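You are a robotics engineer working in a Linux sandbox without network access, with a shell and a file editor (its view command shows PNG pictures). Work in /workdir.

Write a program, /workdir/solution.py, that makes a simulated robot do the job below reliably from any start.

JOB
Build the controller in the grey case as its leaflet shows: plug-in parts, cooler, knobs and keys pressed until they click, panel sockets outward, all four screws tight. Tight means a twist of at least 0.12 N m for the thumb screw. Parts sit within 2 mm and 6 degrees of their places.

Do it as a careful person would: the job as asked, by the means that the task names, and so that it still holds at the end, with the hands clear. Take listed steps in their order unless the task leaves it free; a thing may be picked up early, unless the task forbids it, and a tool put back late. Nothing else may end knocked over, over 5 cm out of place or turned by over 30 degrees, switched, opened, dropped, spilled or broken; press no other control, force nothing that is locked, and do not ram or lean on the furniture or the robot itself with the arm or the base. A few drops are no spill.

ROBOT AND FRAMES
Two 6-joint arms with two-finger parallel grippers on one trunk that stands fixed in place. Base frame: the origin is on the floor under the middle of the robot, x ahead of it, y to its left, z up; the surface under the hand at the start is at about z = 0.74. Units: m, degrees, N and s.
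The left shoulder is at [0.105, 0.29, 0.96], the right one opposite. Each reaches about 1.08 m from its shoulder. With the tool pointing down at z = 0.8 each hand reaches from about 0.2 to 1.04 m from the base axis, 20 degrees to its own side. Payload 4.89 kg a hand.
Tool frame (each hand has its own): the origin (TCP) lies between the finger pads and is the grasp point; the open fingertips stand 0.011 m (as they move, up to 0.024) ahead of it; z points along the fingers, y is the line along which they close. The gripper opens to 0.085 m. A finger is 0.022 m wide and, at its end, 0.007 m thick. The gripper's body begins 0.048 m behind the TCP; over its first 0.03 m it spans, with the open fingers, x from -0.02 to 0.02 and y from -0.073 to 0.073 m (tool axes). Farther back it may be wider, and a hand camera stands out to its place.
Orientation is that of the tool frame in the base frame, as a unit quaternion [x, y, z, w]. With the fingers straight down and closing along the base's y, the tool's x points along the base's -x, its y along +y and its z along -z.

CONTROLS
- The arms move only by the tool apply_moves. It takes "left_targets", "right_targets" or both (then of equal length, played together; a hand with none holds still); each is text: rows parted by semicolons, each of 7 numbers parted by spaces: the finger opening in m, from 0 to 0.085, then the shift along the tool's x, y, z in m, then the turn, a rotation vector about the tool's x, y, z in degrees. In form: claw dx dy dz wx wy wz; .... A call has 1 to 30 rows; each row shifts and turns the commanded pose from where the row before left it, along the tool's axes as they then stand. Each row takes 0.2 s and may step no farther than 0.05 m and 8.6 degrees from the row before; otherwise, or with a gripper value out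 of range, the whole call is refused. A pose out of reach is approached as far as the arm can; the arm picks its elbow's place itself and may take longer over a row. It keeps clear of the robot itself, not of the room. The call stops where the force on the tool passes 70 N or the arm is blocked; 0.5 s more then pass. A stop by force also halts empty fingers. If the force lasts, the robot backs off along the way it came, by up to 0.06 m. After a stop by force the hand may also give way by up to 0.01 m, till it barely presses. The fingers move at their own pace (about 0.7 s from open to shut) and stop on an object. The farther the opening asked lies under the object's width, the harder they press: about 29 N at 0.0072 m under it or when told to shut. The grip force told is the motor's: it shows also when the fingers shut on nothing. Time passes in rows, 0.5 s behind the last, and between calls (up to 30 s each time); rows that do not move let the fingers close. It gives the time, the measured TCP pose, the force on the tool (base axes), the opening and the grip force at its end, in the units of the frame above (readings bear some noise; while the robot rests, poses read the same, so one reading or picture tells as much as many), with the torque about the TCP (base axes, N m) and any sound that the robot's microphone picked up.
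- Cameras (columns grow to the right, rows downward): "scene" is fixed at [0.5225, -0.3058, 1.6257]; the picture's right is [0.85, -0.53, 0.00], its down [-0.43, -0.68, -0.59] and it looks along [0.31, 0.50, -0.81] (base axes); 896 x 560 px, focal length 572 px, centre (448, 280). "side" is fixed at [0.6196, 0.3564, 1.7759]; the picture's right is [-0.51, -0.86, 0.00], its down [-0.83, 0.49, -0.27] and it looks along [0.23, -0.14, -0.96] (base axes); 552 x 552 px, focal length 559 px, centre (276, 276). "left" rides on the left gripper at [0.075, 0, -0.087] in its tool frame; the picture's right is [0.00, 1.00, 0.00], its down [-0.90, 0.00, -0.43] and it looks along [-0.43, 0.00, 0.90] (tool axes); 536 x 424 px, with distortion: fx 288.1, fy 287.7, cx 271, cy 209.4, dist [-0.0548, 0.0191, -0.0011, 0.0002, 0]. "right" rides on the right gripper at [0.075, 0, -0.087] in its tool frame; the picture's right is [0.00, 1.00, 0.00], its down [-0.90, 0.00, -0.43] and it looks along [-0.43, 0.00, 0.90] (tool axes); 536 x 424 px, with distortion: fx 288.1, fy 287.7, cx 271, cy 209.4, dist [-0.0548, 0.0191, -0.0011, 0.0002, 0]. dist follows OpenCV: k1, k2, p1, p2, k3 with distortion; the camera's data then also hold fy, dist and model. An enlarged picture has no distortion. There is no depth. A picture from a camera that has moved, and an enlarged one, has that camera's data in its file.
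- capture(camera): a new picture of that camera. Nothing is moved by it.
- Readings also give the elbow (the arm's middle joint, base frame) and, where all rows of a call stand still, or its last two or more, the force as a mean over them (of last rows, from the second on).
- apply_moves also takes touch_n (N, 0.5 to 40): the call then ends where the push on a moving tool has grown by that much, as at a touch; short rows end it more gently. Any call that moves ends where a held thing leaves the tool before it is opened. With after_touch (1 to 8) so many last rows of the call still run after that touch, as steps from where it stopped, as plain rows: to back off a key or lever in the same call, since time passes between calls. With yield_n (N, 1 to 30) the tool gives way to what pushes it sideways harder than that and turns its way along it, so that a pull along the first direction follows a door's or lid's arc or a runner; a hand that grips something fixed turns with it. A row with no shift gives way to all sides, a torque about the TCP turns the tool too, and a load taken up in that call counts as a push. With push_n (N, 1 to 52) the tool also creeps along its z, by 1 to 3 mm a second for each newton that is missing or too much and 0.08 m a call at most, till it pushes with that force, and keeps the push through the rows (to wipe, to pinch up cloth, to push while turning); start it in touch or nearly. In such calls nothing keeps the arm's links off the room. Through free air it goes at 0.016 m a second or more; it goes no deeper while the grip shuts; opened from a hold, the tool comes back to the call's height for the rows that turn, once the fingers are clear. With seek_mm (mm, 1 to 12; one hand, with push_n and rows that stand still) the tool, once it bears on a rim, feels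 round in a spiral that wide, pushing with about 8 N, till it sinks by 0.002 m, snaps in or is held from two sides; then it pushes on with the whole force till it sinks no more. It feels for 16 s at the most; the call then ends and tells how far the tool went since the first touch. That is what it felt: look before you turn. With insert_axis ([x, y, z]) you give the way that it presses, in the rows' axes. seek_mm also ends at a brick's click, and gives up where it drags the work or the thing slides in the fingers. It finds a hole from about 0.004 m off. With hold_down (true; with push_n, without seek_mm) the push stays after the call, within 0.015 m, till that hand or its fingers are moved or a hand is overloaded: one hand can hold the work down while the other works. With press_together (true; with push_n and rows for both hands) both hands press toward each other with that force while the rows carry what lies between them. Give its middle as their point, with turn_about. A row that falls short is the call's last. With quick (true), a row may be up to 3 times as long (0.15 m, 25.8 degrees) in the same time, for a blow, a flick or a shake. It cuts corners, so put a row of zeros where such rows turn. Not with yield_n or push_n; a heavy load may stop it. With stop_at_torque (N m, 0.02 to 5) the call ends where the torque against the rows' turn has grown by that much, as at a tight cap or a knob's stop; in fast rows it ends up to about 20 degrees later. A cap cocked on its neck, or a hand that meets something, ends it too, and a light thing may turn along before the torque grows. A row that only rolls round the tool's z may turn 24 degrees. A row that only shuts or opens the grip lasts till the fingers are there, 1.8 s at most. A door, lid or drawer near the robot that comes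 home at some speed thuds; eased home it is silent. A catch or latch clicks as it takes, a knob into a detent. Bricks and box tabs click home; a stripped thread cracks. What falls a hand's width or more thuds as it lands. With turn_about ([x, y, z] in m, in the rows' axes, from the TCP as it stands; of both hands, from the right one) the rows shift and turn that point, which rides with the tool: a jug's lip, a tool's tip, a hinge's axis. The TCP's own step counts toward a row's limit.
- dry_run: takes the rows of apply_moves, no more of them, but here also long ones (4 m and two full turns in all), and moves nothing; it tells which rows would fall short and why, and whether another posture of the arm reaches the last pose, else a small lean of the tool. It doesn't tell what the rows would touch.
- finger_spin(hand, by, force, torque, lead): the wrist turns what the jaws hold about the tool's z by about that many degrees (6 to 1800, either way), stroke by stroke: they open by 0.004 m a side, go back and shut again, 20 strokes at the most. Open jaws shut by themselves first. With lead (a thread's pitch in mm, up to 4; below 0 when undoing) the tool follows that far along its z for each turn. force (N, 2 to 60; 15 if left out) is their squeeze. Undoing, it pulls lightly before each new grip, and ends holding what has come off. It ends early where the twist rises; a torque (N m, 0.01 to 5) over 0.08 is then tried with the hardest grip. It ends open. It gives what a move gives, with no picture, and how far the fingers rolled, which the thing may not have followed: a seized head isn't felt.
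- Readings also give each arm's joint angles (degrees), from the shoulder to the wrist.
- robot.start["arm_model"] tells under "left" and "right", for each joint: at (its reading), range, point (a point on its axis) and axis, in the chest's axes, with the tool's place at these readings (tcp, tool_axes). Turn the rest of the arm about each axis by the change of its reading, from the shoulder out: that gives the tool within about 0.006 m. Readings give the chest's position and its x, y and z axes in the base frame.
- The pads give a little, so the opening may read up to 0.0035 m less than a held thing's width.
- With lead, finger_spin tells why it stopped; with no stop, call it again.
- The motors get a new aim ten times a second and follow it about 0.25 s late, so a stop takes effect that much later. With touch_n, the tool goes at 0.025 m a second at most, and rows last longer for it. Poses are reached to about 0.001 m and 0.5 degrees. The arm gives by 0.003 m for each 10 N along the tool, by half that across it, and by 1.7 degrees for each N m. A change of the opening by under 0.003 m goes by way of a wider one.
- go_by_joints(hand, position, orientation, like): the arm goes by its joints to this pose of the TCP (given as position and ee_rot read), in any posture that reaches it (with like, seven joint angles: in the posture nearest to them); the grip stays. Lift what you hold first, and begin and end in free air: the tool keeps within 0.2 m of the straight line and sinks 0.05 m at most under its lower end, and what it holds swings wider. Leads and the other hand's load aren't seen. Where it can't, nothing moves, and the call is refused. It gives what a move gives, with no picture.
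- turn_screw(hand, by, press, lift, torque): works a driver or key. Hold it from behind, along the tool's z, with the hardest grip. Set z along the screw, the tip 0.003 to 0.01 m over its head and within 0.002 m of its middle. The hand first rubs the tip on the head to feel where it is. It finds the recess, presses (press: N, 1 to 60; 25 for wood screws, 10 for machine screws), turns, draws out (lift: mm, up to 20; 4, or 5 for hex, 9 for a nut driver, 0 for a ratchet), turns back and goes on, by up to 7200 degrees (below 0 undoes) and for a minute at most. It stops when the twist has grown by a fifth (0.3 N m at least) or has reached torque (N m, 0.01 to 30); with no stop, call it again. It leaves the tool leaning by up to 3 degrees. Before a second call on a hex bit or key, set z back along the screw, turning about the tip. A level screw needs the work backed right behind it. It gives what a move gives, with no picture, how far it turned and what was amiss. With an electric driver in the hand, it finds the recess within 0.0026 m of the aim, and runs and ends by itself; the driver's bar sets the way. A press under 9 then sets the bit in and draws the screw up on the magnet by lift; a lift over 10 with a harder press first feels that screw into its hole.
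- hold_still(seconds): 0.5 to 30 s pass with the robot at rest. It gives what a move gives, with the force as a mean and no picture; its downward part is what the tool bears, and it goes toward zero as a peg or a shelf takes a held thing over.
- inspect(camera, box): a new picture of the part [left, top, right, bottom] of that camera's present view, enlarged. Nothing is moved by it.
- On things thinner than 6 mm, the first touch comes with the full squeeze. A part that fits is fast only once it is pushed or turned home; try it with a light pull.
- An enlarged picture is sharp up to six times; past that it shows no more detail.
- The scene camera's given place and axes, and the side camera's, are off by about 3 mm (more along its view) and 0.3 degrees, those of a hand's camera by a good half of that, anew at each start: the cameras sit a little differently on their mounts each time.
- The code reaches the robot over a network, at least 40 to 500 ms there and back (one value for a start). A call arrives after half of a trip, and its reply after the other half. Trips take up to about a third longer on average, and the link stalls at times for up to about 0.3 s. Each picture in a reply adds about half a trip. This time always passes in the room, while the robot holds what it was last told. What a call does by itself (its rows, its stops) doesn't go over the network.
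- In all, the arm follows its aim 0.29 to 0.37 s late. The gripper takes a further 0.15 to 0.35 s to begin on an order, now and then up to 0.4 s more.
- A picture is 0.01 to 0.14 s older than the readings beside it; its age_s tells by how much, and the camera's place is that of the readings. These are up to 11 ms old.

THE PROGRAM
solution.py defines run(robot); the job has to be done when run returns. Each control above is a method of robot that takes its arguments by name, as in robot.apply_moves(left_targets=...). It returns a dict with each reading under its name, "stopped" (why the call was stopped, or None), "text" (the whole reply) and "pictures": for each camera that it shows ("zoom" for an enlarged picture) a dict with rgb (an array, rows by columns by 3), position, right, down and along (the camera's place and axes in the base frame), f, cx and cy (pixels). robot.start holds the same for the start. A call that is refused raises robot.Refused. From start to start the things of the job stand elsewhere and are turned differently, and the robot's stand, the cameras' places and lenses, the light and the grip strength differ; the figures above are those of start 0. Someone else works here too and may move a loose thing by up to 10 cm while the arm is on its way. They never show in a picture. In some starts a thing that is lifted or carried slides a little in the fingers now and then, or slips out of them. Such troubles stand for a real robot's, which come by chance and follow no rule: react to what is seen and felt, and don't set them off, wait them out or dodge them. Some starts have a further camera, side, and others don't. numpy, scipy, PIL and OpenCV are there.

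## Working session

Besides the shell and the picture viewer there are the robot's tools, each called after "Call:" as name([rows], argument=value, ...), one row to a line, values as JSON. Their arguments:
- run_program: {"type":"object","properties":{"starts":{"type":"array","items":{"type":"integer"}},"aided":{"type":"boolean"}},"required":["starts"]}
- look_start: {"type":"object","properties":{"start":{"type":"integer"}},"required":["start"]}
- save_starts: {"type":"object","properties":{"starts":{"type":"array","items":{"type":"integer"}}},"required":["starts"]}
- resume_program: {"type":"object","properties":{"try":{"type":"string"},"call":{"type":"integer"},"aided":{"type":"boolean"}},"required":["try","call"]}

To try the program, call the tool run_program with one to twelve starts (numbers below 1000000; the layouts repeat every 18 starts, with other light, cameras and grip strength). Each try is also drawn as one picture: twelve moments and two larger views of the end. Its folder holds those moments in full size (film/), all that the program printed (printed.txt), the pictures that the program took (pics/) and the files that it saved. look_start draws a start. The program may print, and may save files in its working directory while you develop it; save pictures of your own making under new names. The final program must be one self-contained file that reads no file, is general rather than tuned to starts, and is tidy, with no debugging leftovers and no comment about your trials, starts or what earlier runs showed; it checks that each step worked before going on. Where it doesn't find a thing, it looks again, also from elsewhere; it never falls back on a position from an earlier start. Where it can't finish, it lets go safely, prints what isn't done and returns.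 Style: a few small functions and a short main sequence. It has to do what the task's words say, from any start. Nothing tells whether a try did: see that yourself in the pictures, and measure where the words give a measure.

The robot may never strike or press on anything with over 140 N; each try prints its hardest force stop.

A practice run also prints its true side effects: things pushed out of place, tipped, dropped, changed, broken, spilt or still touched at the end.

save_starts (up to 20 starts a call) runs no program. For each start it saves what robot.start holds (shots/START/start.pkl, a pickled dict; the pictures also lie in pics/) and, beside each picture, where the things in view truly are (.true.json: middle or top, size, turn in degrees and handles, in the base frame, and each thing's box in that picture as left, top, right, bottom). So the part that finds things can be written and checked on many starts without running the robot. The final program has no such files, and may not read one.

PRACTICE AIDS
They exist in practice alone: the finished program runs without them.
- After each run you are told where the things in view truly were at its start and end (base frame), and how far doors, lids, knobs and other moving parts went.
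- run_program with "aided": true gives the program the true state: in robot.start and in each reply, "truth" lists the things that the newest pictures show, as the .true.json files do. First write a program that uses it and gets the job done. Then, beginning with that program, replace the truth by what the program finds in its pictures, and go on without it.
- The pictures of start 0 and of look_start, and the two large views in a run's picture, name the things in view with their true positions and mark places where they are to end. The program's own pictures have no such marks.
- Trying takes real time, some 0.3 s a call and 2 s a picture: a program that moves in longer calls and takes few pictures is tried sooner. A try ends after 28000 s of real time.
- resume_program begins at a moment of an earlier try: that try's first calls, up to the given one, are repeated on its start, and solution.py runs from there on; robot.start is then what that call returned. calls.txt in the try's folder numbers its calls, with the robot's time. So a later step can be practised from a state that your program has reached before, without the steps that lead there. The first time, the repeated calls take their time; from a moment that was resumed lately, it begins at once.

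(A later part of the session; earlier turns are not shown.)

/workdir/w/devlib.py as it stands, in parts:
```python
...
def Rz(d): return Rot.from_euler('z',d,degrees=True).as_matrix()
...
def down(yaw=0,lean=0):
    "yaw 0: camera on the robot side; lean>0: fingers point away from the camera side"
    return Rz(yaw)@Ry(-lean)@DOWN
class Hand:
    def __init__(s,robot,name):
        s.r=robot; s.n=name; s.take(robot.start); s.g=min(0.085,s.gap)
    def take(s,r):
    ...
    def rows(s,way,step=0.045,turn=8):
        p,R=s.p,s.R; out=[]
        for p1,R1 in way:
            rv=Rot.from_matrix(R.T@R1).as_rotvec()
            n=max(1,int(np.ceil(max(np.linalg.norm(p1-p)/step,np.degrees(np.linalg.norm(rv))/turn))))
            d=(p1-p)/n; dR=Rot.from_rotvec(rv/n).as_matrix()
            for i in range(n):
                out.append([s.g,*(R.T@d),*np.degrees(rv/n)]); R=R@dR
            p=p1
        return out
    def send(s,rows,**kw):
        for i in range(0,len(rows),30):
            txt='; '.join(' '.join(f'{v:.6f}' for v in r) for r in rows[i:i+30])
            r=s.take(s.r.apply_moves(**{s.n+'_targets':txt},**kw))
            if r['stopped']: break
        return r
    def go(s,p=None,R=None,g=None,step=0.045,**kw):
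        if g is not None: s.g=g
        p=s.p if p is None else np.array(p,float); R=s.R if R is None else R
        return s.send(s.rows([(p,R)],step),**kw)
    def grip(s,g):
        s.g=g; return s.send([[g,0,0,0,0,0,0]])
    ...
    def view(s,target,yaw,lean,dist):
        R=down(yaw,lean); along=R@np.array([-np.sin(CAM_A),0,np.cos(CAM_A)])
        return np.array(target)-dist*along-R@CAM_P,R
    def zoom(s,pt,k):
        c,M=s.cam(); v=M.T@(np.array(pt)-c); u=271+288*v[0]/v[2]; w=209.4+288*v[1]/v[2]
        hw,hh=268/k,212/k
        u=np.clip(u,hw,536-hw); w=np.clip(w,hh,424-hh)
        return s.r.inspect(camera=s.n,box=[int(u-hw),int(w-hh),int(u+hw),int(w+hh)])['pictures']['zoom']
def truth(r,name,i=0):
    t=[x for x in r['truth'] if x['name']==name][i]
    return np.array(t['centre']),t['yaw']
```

```bash
cd /workdir; ls runs; cat runs/004*/printed.txt; ls runs/004*/pics/*.png | tr '\n' ' '
```

```text
002_start7
003_start7
004_start3
1.3563385009765625 [] None [ 0.00023541  0.00111427 -0.00101326] [ 0.05262539  0.17980136 -0.10404629]
zoom 4.409451961517334
1.4498867988586426 [] None [ 0.00111013 -0.00243274  0.00170241] [ 0.05184451 -0.29968215 -0.17189877]
zoom 4.1395263671875
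2.04317307472229 [] None [-0.0013128   0.00087617 -0.00019759] [-0.02651771 -0.00925628  0.24057618]
zoom 4.342164993286133
2.561178684234619 [] None [-2.84867828e-04  2.59734774e-04  2.40537637e-06] [-0.32316628  0.13455873  0.07574371]
zoom 4.622242450714111
time: 12.6
left_position: [0.6691, 0.5056, 0.8475]
left_ee_rot: [0.54, 0.831, -0.068, 0.11]
left_ft_force: [-0.8, -0.1, -0.1]
left_torque: [0.02, 0.03, -0.02]
left_finger_gap: 0.0852
left_grasp_force: 0.0
left_joint angles: [-26.6, 26.5, 0.0, 104.8, 130.9, 75.1, -92.7]
left_elbow: [0.2328, 0.4986, 1.3389]
right_position: [0.581, -0.1451, 1.0316]
right_ee_rot: [0.0, 1.0, 0.0, 0.0]
right_ft_force: [0.0, -0.5, 0.4]
right_torque: [0.01, 0.02, 0.01]
right_finger_gap: 0.0852
right_grasp_force: 0.1
right_joint angles: [14.6, 12.9, 0.0, 92.0, 104.9, 90.0, 14.7]
right_elbow: [0.1485, -0.3909, 1.3751]
left joints allow a turn about the tool's z of: [80.0, -260.0]
chest position: [0.0001, 0.0001, 0.9601]
chest axes: [[1.0, 0.0, 0.0], [0.0, 1.0, 0.0], [0.0, 0.0, 1.0]]
dict_keys(['stopped', 'text', 'time', 'left_position', 'left_ee_rot', 'left_ft_force', 'left_torque', 'left_finger_gap', 'left_grasp_force', 'left_joint angles', 'left_elbow', 'right_position', 'right_ee_rot', 'right_ft_force', 'right_torque', 'right_finger_gap', 'right_grasp_force', 'right_joint angles', 'right_elbow', "left joints allow a turn about the tool's z of", 'chest position', 'chest axes', 'truth', 'pictures'])
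runs/004_start3/pics/000_left.png runs/004_start3/pics/000_right.png runs/004_start3/pics/000_scene.png runs/004_start3/pics/000_side.png runs/004_start3/pics/002_zoom.png runs/004_start3/pics/003_zoom.png runs/004_start3/pics/004_zoom.png runs/004_start3/pics/005_zoom.png runs/004_start3/pics/006_zoom.png runs/004_start3/pics/007_zoom.png runs/004_start3/pics/009_zoom.png runs/004_start3/pics/010_zoom.png runs/004_start3/pics/011_zoom.png runs/004_start3/pics/012_zoom.png runs/004_start3/pics/013_zoom.png runs/004_start3/pics/014_zoom.png runs/004_start3/pics/017_zoom.png runs/004_start3/pics/018_zoom.png runs/004_start3/pics/019_zoom.png runs/004_start3/pics/020_zoom.png runs/004_start3/pics/021_zoom.png runs/004_start3/pics/022_zoom.png runs/004_start3/pics/025_zoom.png runs/004_start3/pics/026_zoom.png runs/004_start3/pics/027_zoom.png runs/004_start3/pics/028_zoom.png runs/004_start3/pics/029_zoom.png runs/004_start3/pics/030_zoom.png 
```

```bash
cd /workdir; cat > w/m.py <<'E'
import sys,cv2,glob,numpy as np
def mont(ims,cols,out='w/a.png',scale=1):
    h=max(i.shape[0] for i in ims); w=max(i.shape[1] for i in ims)
    rows=(len(ims)+cols-1)//cols
    M=np.zeros((rows*h,cols*w,3),np.uint8)
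    for k,i in enumerate(ims): M[k//cols*h:k//cols*h+i.shape[0],k%cols*w:k%cols*w+i.shape[1]]=i if i.ndim==3 else i[...,None]
    if scale!=1: M=cv2.resize(M,None,fx=scale,fy=scale,interpolation=cv2.INTER_AREA)
    cv2.imwrite(out,M)
if __name__=='__main__':
    d=glob.glob(f'runs/{int(sys.argv[1]):03d}_*')[0]; cols=int(sys.argv[2]); ims=[]; sc=1
    for a in sys.argv[3:]:
        if a[0]=='s': sc=float(a[1:]); continue
        for f in sorted(glob.glob(f'{d}/pics/{int(a):03d}_*.png')):
            im=cv2.imread(f); cv2.putText(im,a,(4,16),0,.55,(0,255,255),1); ims.append(im)
    mont(ims,cols,scale=sc)
E
python3 w/m.py 4 3 6 4 2 7 5 3; cat runs/004*/pics/002_zoom.json; cp w/a.png w/b.png;  python3 w/m.py 4 3 13 11 9 14 12 10
```

```text
{"position": [0.6827, 0.4736, 0.961], "right": [-0.0729, 0.9974, -0.0008], "down": [0.9974, 0.0729, -0.0031], "along": [-0.003, -0.0011, -1.0], "f": 1264.3, "cx": -88.1, "cy": 386.0, "age_s": 0.032}
```

View /workdir/w/b.png

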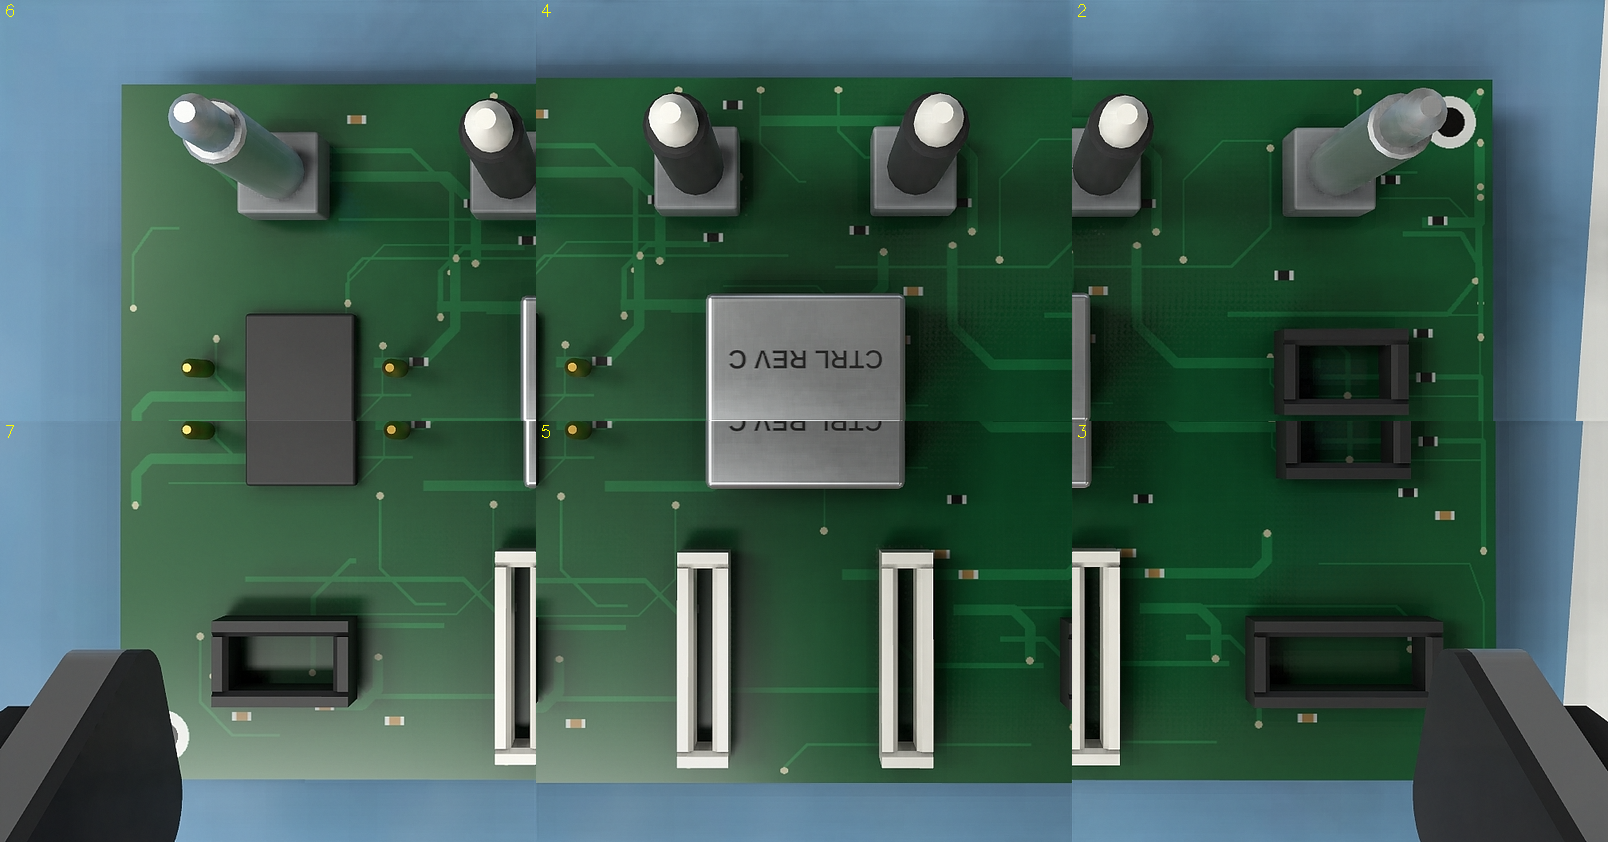

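View /workdir/w/a.png

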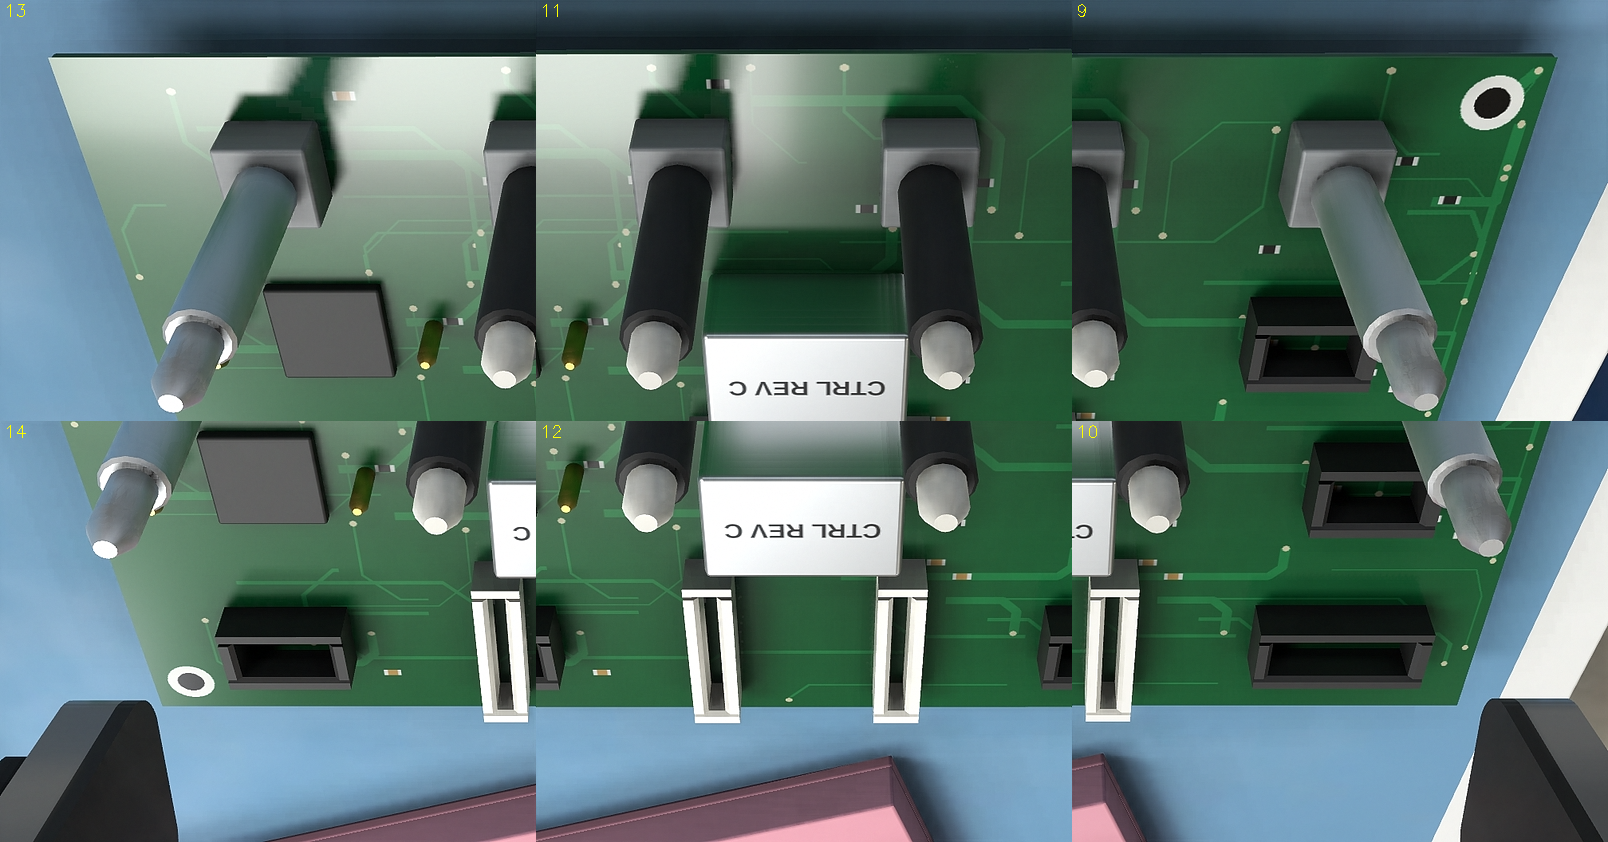

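```bash
cd /workdir; cat > w/t2.py <<'E'
def run(robot):
    L=Hand(robot,'left'); Rr=Hand(robot,'right'); st=robot.start
    def visit(H,c,yaw,lean,dist,pts,k):
        p,R=H.view(c,yaw,lean,dist)
        if np.linalg.norm((p-H.p)[:2])>0.12 and H.p[2]<0.88: H.go(H.p+[-.01,0,.04])
        r=H.go(p,R); e1=p-H.p
        H.send([[H.g,0,0,0,0,0,0]]*3); e2=p-H.p
        print(round(H.last['time'],1),r['stopped'],p.round(3),(e1*1e3).round(1),(e2*1e3).round(1),np.degrees(Rot.from_matrix(R.T@H.R).as_rotvec()).round(2))
        for q in pts: H.zoom(q,k)
    c,yaw=truth(st,'controller case'); c[2]=.77
    P=lambda a,b,z=0:c+Rz(yaw)@[a,b,z]
    L.go([0.68,0.3,0.95],down(0))
    pts=[P(a,b) for b in(-.058,0,.058) for a in (.08,-.08)]
    visit(L,c,yaw+90,-10,0.21,pts,4.5)
    visit(L,P(.08,0),yaw+90-60,15,0.19,[P(.085,b) for b in(-.058,0,.058)],4)
    visit(L,P(-.08,0),yaw+90+60,15,0.19,[P(-.085,b) for b in(-.058,0,.058)],4)
    c,yaw=truth(st,'power brick')
    names=[('processor cooler',0),('key cap',0),('key cap',1),('plug-in relay',0),('power brick',0),('backup battery',0),('radio card',0),('input card',0),('case fan',0)]
    pts=[truth(st,*n)[0] for n in names]
    visit(L,c,yaw+90,5,0.19,pts,6)
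    visit(L,c,yaw+90+75,25,0.19,pts,6)
    visit(L,c,yaw+90-75,25,0.19,pts,6)
    L.go([0.6,0.45,1.0],down(0))
    c,yaw=truth(st,'controller cover')
    visit(Rr,c,yaw+90,-20,0.22,[P(a,b) for b in(-.04,.04) for a in (.06,-.06)],3)
    c,yaw=truth(st,'input panel')
    visit(Rr,P(0,-.02),yaw+90,15,0.2,[P(a,b) for b in(-.04,.02) for a in (.065,0,-.065)],4)
    visit(Rr,P(0,0),yaw+90+110,25,0.2,[P(a,b) for b in(-.04,.02) for a in (.065,0,-.065)],4)
E
cat w/devlib.py w/t2.py > solution.py
```

```text
(no output)
```

Call:
run_program(starts=[0], aided=true)

```text
start 0: the program ran to its end; ended at 53 s after 77 calls; force stops 0; side effects: none; picture: runs/005_start0/film.png
truly, at the start (base frame, m): controller case middle [0.807, 0.179, 0.764], turned -112.0 degrees; main board middle [0.671, 0.461, 0.78], turned -91.0 degrees; case fan middle [0.971, 0.426, 0.763], turned -70.0 degrees; input panel middle [0.905, -0.078, 0.764], turned -87.0 degrees; output panel middle [0.948, -0.076, 0.764], turned -87.0 degrees; controller cover middle [0.704, -0.098, 0.764], turned -79.0 degrees; plug-in relay middle [0.887, 0.498, 0.761], turned 20.0 degrees; power brick middle [0.903, 0.453, 0.759], turned -70.0 degrees; radio card middle [0.937, 0.516, 0.761], turned -70.0 degrees; input card middle [0.954, 0.471, 0.761], turned 110.0 degrees; backup battery middle [0.92, 0.408, 0.762], turned -70.0 degrees; processor cooler middle [0.836, 0.468, 0.764], turned -70.0 degrees; key cap middle [0.854, 0.419, 0.759], turned -70.0 degrees; key cap middle [0.867, 0.384, 0.759], turned -70.0 degrees; thumb screw middle [0.851, 0.006, 0.754], turned -87.0 degrees; thumb screw middle [0.853, -0.028, 0.754], turned -87.0 degrees
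truly, at the end (base frame, m): controller case middle [0.807, 0.179, 0.764], turned -112.0 degrees; main board middle [0.671, 0.461, 0.78], turned -91.0 degrees; case fan middle [0.971, 0.426, 0.763], turned -70.0 degrees; input panel middle [0.905, -0.078, 0.764], turned -87.0 degrees; output panel middle [0.948, -0.076, 0.764], turned -87.0 degrees; controller cover middle [0.704, -0.098, 0.764], turned -79.0 degrees; plug-in relay middle [0.887, 0.498, 0.761], turned 20.0 degrees; power brick middle [0.903, 0.453, 0.759], turned -70.0 degrees; radio card middle [0.937, 0.516, 0.761], turned -70.0 degrees; input card middle [0.954, 0.471, 0.761], turned 110.0 degrees; backup battery middle [0.92, 0.408, 0.762], turned -70.0 degrees; processor cooler middle [0.836, 0.468, 0.764], turned -70.0 degrees; key cap middle [0.854, 0.419, 0.759], turned -70.0 degrees; key cap middle [0.867, 0.384, 0.759], turned -70.0 degrees; thumb screw middle [0.851, 0.006, 0.754], turned -87.0 degrees; thumb screw middle [0.853, -0.028, 0.754], turned -87.0 degrees
5.0 None [0.81  0.178 0.874] [ 2.2 -0.2 -0.6] [ 2.2 -0.1 -0.9] [ 0.27 -0.12  0.13]
10.0 None [0.773 0.133 0.85 ] [ 0.8 -0.5  0.4] [ 0.9 -0.7  0.4] [-0.21  0.09 -0.23]
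15.6 None [0.815 0.236 0.85 ] [-0.9  0.3 -0.5] [-1.   0.3 -0.7] [0.27 0.14 0.07]
20.4 None [0.89  0.448 0.843] [-0.2 -1.4 -0.2] [-0.2 -0.9 -0.1] [-0.05 -0.01 -0.05]
26.3 None [0.907 0.411 0.833] [-1.3 -0.7 -0.9] [-1.5 -0.9 -0.7] [-0.14 -0.35  0.3 ]
33.9 None [0.879 0.487 0.833] [ 0.4 -0.6  0.6] [ 0.2 -0.7  0.6] [-0.12 -0.21 -0.06]
41.0 None [ 0.723 -0.094  0.876] [ 0.3 -0.7 -1.2] [ 0.2 -0.6 -0.8] [0.03 0.03 0.05]
46.0 None [ 0.85  -0.081  0.852] [1.7 0.5 3. ] [1.4 0.2 2.2] [-0.07 -0.06  0.  ]
52.1 None [ 0.924 -0.124  0.844] [ 3.5 -1.4 -0.3] [ 3.4 -1.5 -0.5] [1.44 0.36 3.77]
```

```bash
cd /workdir; ls runs/005*/pics/*zoom.png | sed 's/.*\///;s/_zoom.png//' | tr '\n' ' '
```

```text
004 006 007 008 009 010 013 014 016 020 021 022 026 027 029 030 031 032 033 034 035 039 040 041 042 043 044 045 046 047 051 052 053 054 055 056 057 058 059 064 065 066 067 072 073 074 075 076 077 081 082 083 084 085 086 
```

```bash
cd /workdir; sed -n 1,30p runs/005*/calls.txt | cut -c1-60 | tr '\n' ';'; python3 w/m.py 5 3 4 7 9 6 8 10; cp w/a.png w/b.png; python3 w/m.py 5 3 13 14 16 20 21 22
```

```text
1 1.8 s apply_moves;2 3.6 s apply_moves;3 5.0 s apply_moves;4 5.1 s inspect;5 5.3 s inspect;6 5.5 s inspect;7 5.7 s inspect;8 5.9 s inspect;9 6.1 s inspect;10 8.7 s apply_moves;11 10.0 s apply_moves;12 10.1 s inspect;13 10.3 s inspect;14 10.5 s inspect;15 14.3 s apply_moves;16 15.6 s apply_moves;17 15.8 s inspect;18 16.0 s inspect;19 16.2 s inspect;20 17.2 s apply_moves;21 19.1 s apply_moves;22 20.4 s apply_moves;23 20.5 s inspect;24 20.7 s inspect;25 20.9 s inspect;26 21.1 s inspect;27 21.3 s inspect;28 21.6 s inspect;29 21.8 s inspect;30 22.0 s inspect;
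```

View /workdir/w/b.png

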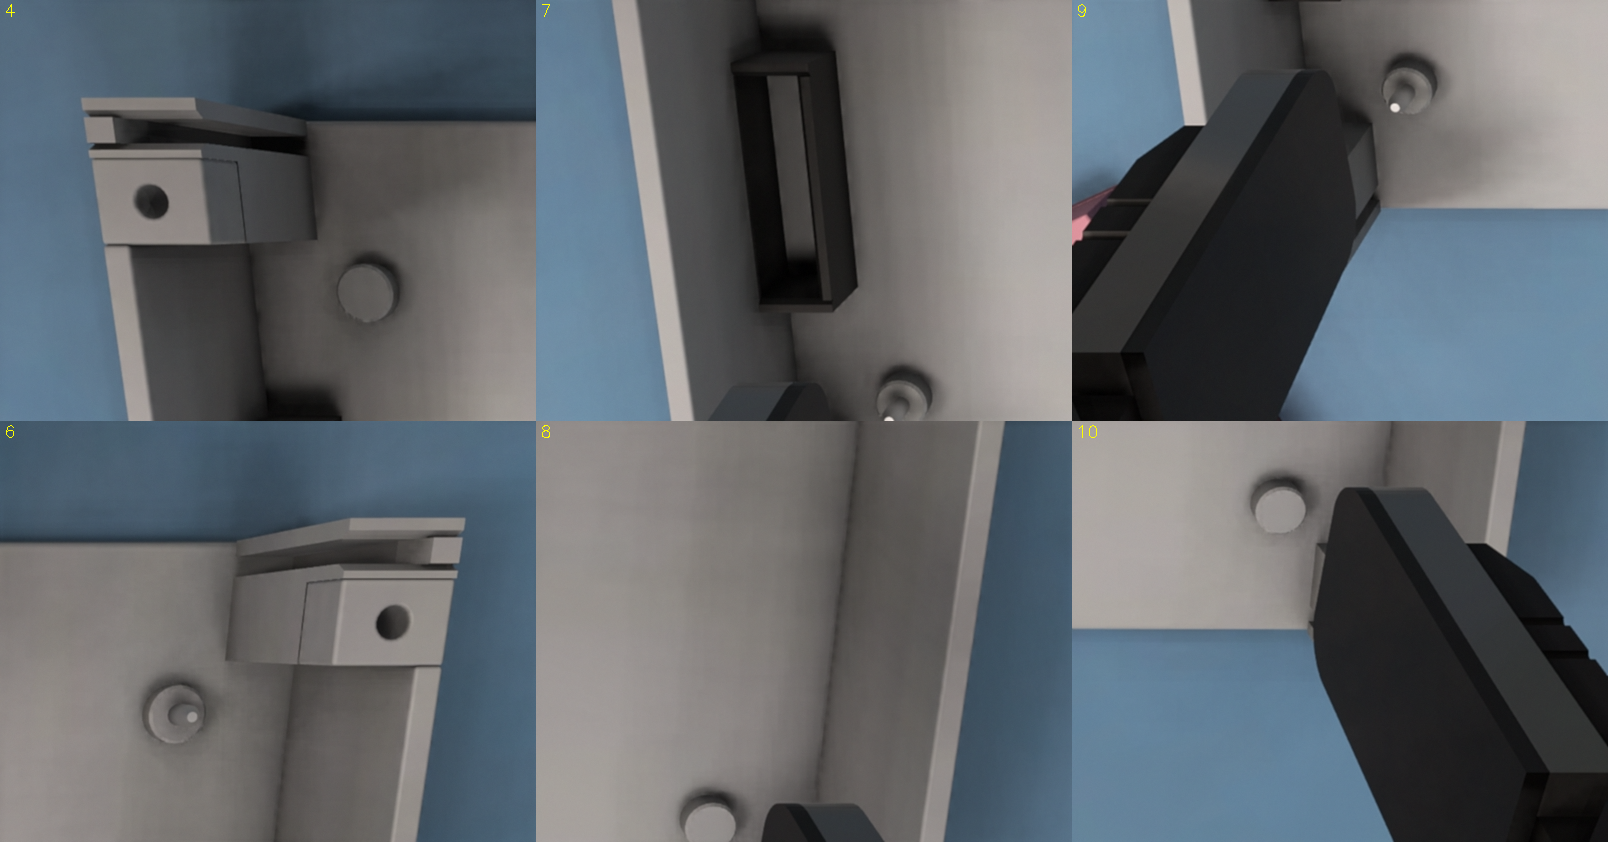

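View /workdir/w/a.png

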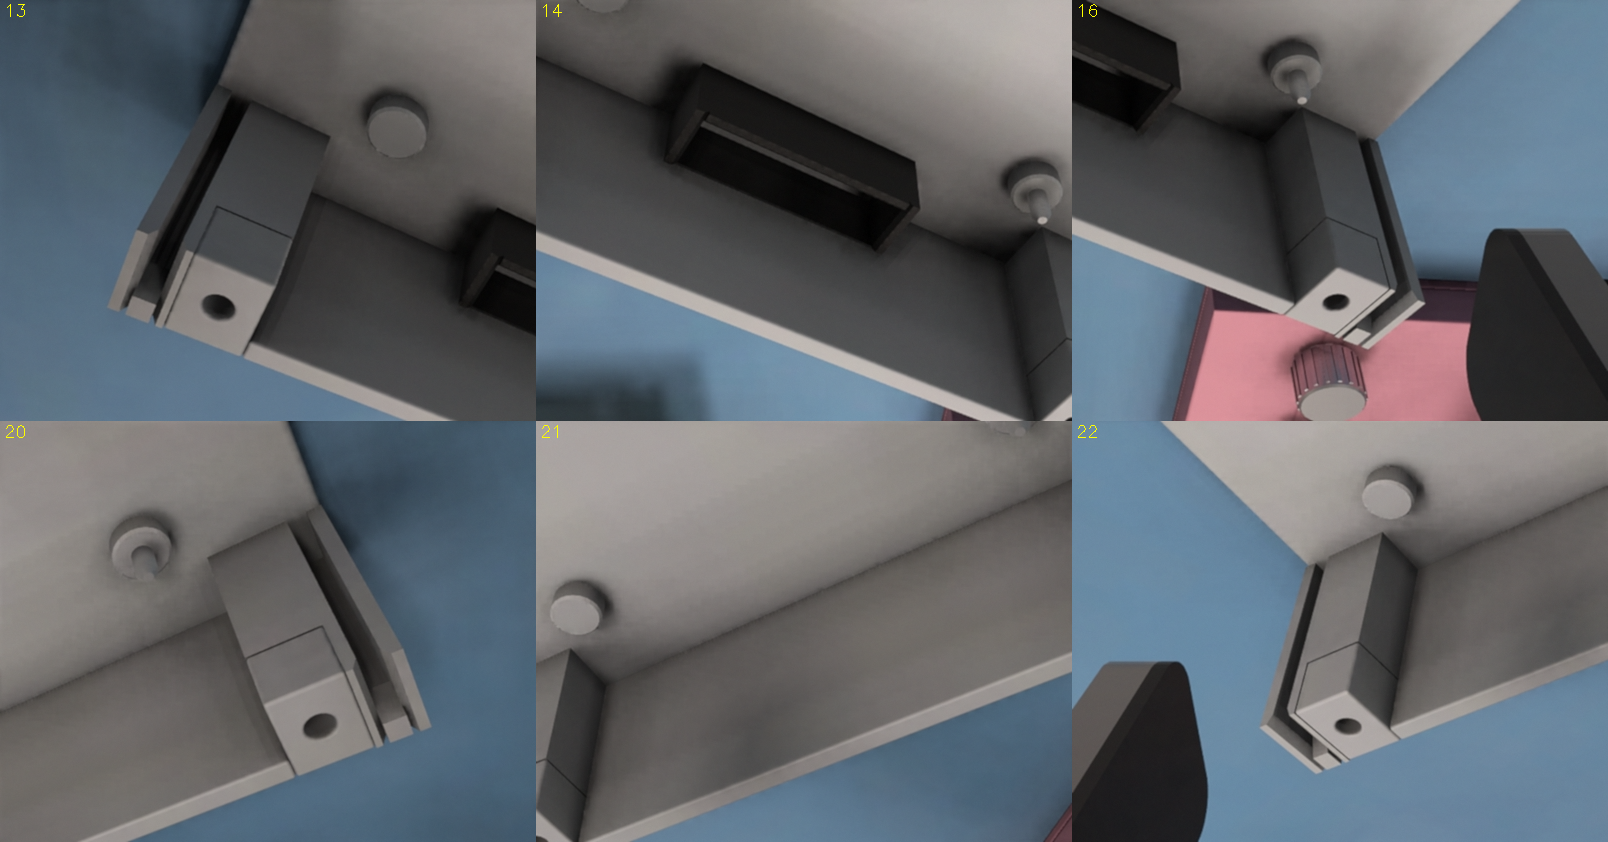

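```bash
cd /workdir; python3 w/m.py 5 3 26 27 29 30 31 32 33 34 35 s0.8; cp w/a.png w/b.png; python3 w/m.py 5 6 39 40 42 43 44 45 46 47 51 52 54 55 56 57 58 59 s0.55; cp w/a.png w/c.png;  python3 w/m.py 5 4 64 65 66 67 72 73 74 75 76 77 81 82 83 84 85 86 s0.7
```

```text
(no output)
```

View /workdir/w/b.png

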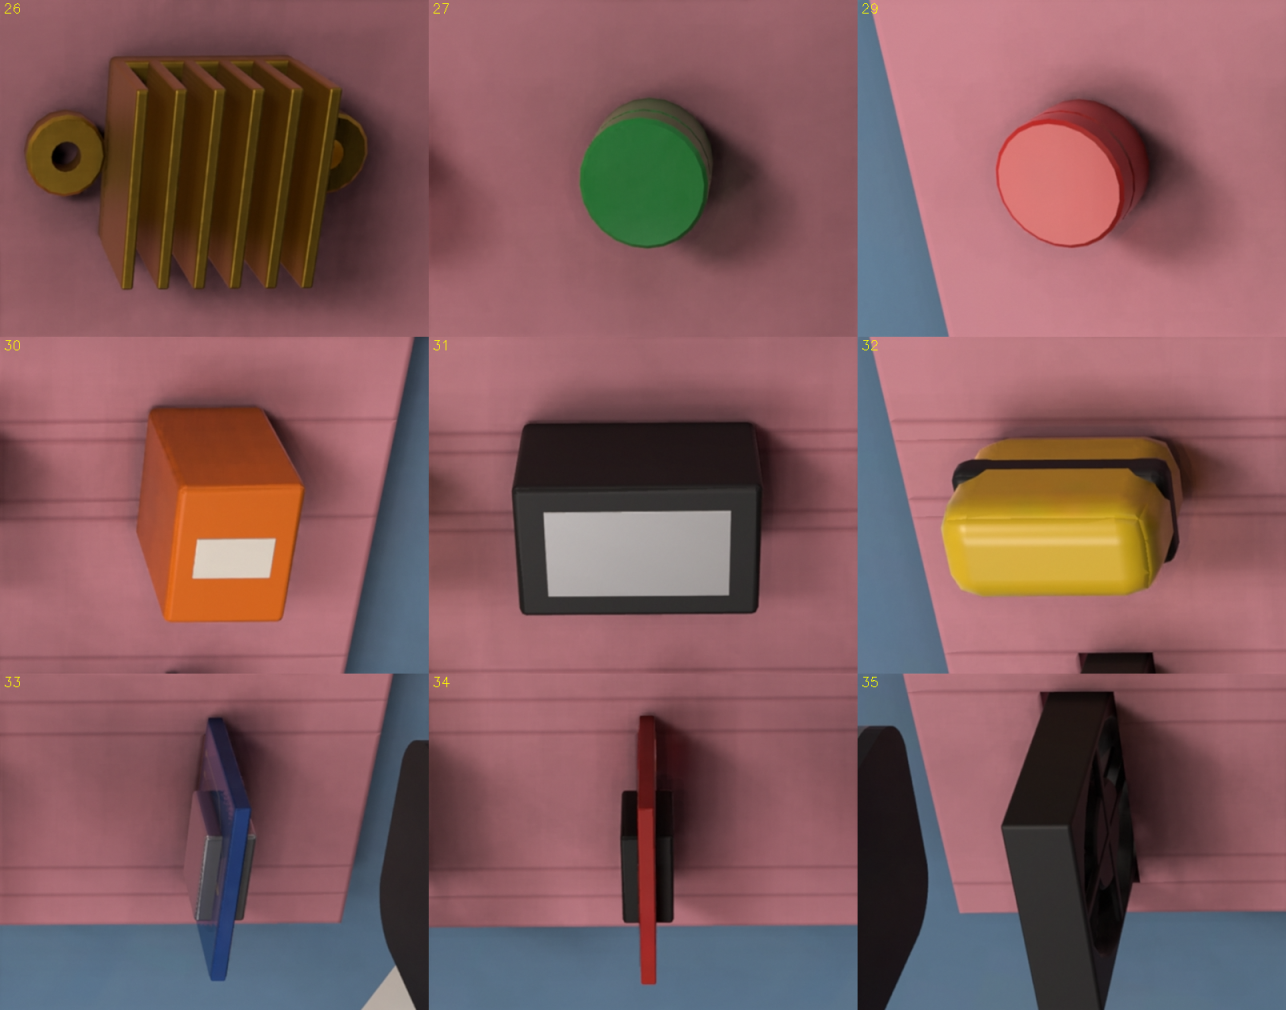

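View /workdir/w/c.png

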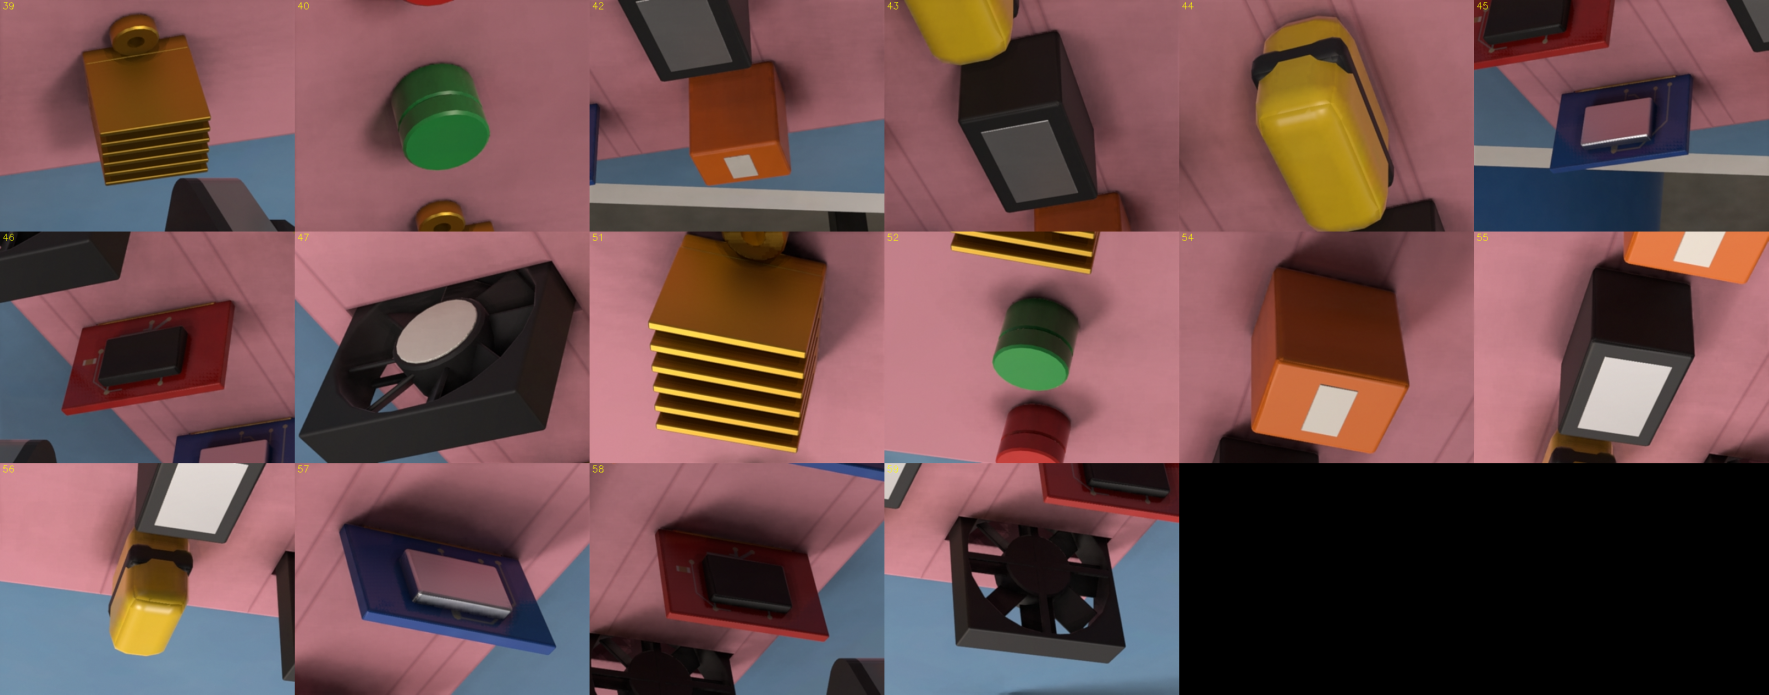

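View /workdir/w/a.png

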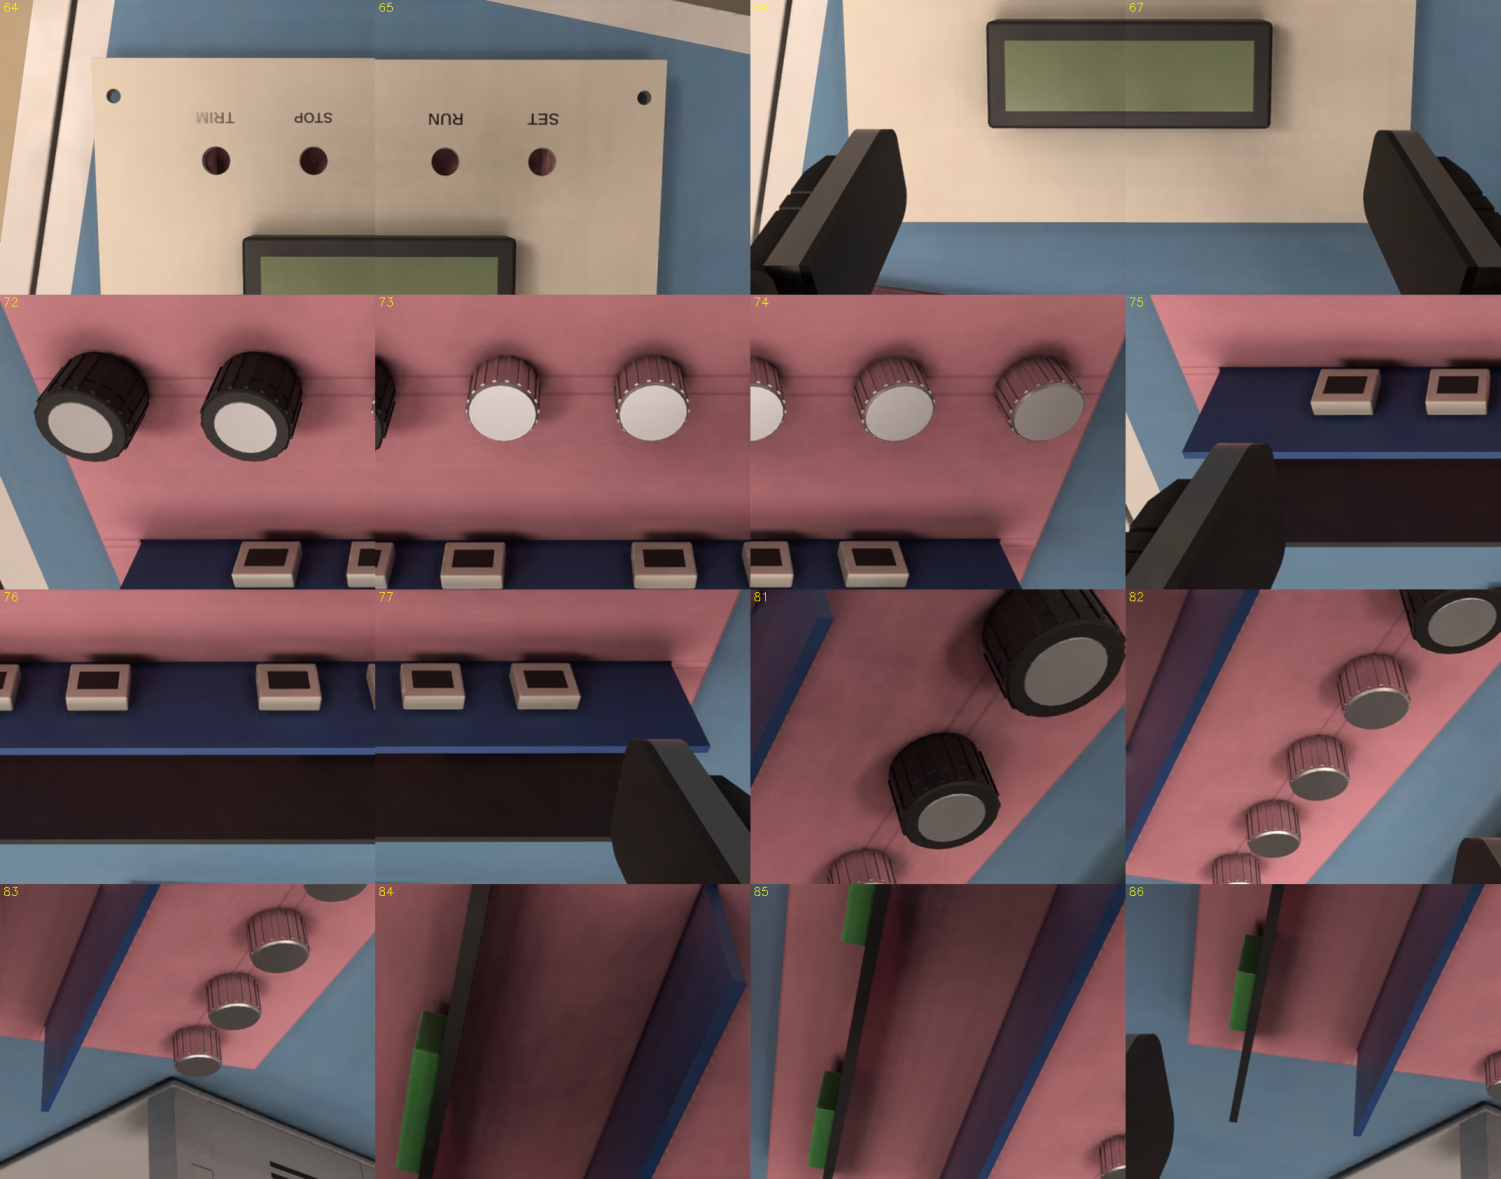

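```bash
cd /workdir; python3 - <<'E'
s=open('w/devlib.py').read()
s=s.replace("s.g=min(0.085,s.gap)","s.g=min(0.085,s.gap); s.cp,s.cR=s.p,s.R")
s=s.replace("p,R=s.p,s.R; out=[]","p,R=s.cp,s.cR; out=[]")
s=s.replace("""            if r['stopped']: break
""","""            for w in rows[i:i+30]:
                s.cp=s.cp+s.cR@w[1:4]; s.cR=s.cR@Rot.from_rotvec(w[4:],degrees=True).as_matrix()
            if r['stopped'] or 'push_n' in kw:
                s.cp,s.cR=s.p,s.R; break
""")
s=s.replace("p=s.p if p is None else np.array(p,float); R=s.R if R is None else R","p=s.cp if p is None else np.array(p,float); R=s.cR if R is None else R")
s+='''
def say(H,tag=''):
    r=H.last; extra=[l for l in r['text'].split('\\n') if not l.startswith(('left_','right_','time','chest','left joints','right joints'))]
    print(f"{tag} t={r['time']} p={H.p} err={((H.p-H.cp)*1e3).round(1)} rot={np.degrees(Rot.from_matrix(H.R@H.cR.T).as_rotvec()).round(2)} f={H.f} tq={H.t} gap={H.gap} gf={r[H.n+'_grasp_force']} stop={r['stopped']}",*extra)
def tr(r,*names):
    print('   T',[(x['name'],x['centre'],x['yaw'],x['tilt']) for x in r['truth'] if any(n in x['name'] for n in names)])
'''
open('w/devlib.py','w').write(s)
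E
cat > w/t3.py <<'E'
def run(robot):
    L=Hand(robot,'left'); Rr=Hand(robot,'right'); st=robot.start
    c,yaw=truth(st,'controller case')
    P=lambda a,b,z=0:np.array([c[0],c[1],.74])+Rz(yaw)@[a,b,z]
    L.go([0.7,0.3,0.95],down(0)); say(L)
    L.go([0.9,0.2,0.96],down(0,28)); say(L)
    pic=robot.capture(camera='left')
    for j in range(3):
        for i in range(4):
            robot.inspect(camera='left',box=[60+i*105,20+j*85,60+i*105+120,20+j*85+95])
    L.go([0.8,0.3,0.9],down(0)); say(L)
    R=down(yaw+180)
    L.go(P(-.0985,0,.09),R,g=.03); say(L)
    L.go(P(-.0985,0,.04)); say(L)
    L.grip(0); say(L,'grip')
    L.go(L.cp+[0,0,.004],step=.002,touch_n=12); say(L,'lift')
    L.go(L.cp+[0,0,-.004],step=.002,touch_n=12); say(L,'down')
    L.go(L.cp+[-.15,0,0],step=.01,touch_n=15); say(L,'drag'); tr(robot.capture(camera='side'),'case')
    L.grip(.03); L.go(L.cp+[0,0,.08]); say(L)
    c,yaw=truth(st,'power brick')
    L.go(P(0.03,-.11,.09),down(yaw+90),g=0); say(L)
    L.go(P(0.03,-.11,.027)); say(L)
    L.go(P(0.03,-.06,.027),step=.01,touch_n=8); say(L,'push foam'); tr(robot.capture(camera='side'),'brick')
    L.go(L.cp+[-.01,0,0]);L.go(L.cp+[0,0,.1]); say(L)
    c,yaw=truth(st,'input panel')
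    Rr.go(P(0.03,-.1,.09),down(yaw+90),g=0); say(Rr)
    Rr.go(P(0.03,-.1,.027)); say(Rr)
    Rr.go(P(0.03,-.05,.027),step=.01,touch_n=8); say(Rr,'push foam'); tr(robot.capture(camera='side'),'panel')
    Rr.go(Rr.cp+[-.01,0,0]);Rr.go(Rr.cp+[0,0,.1]); say(Rr)
E
cat w/devlib.py w/t3.py > solution.py
```

```text
(no output)
```

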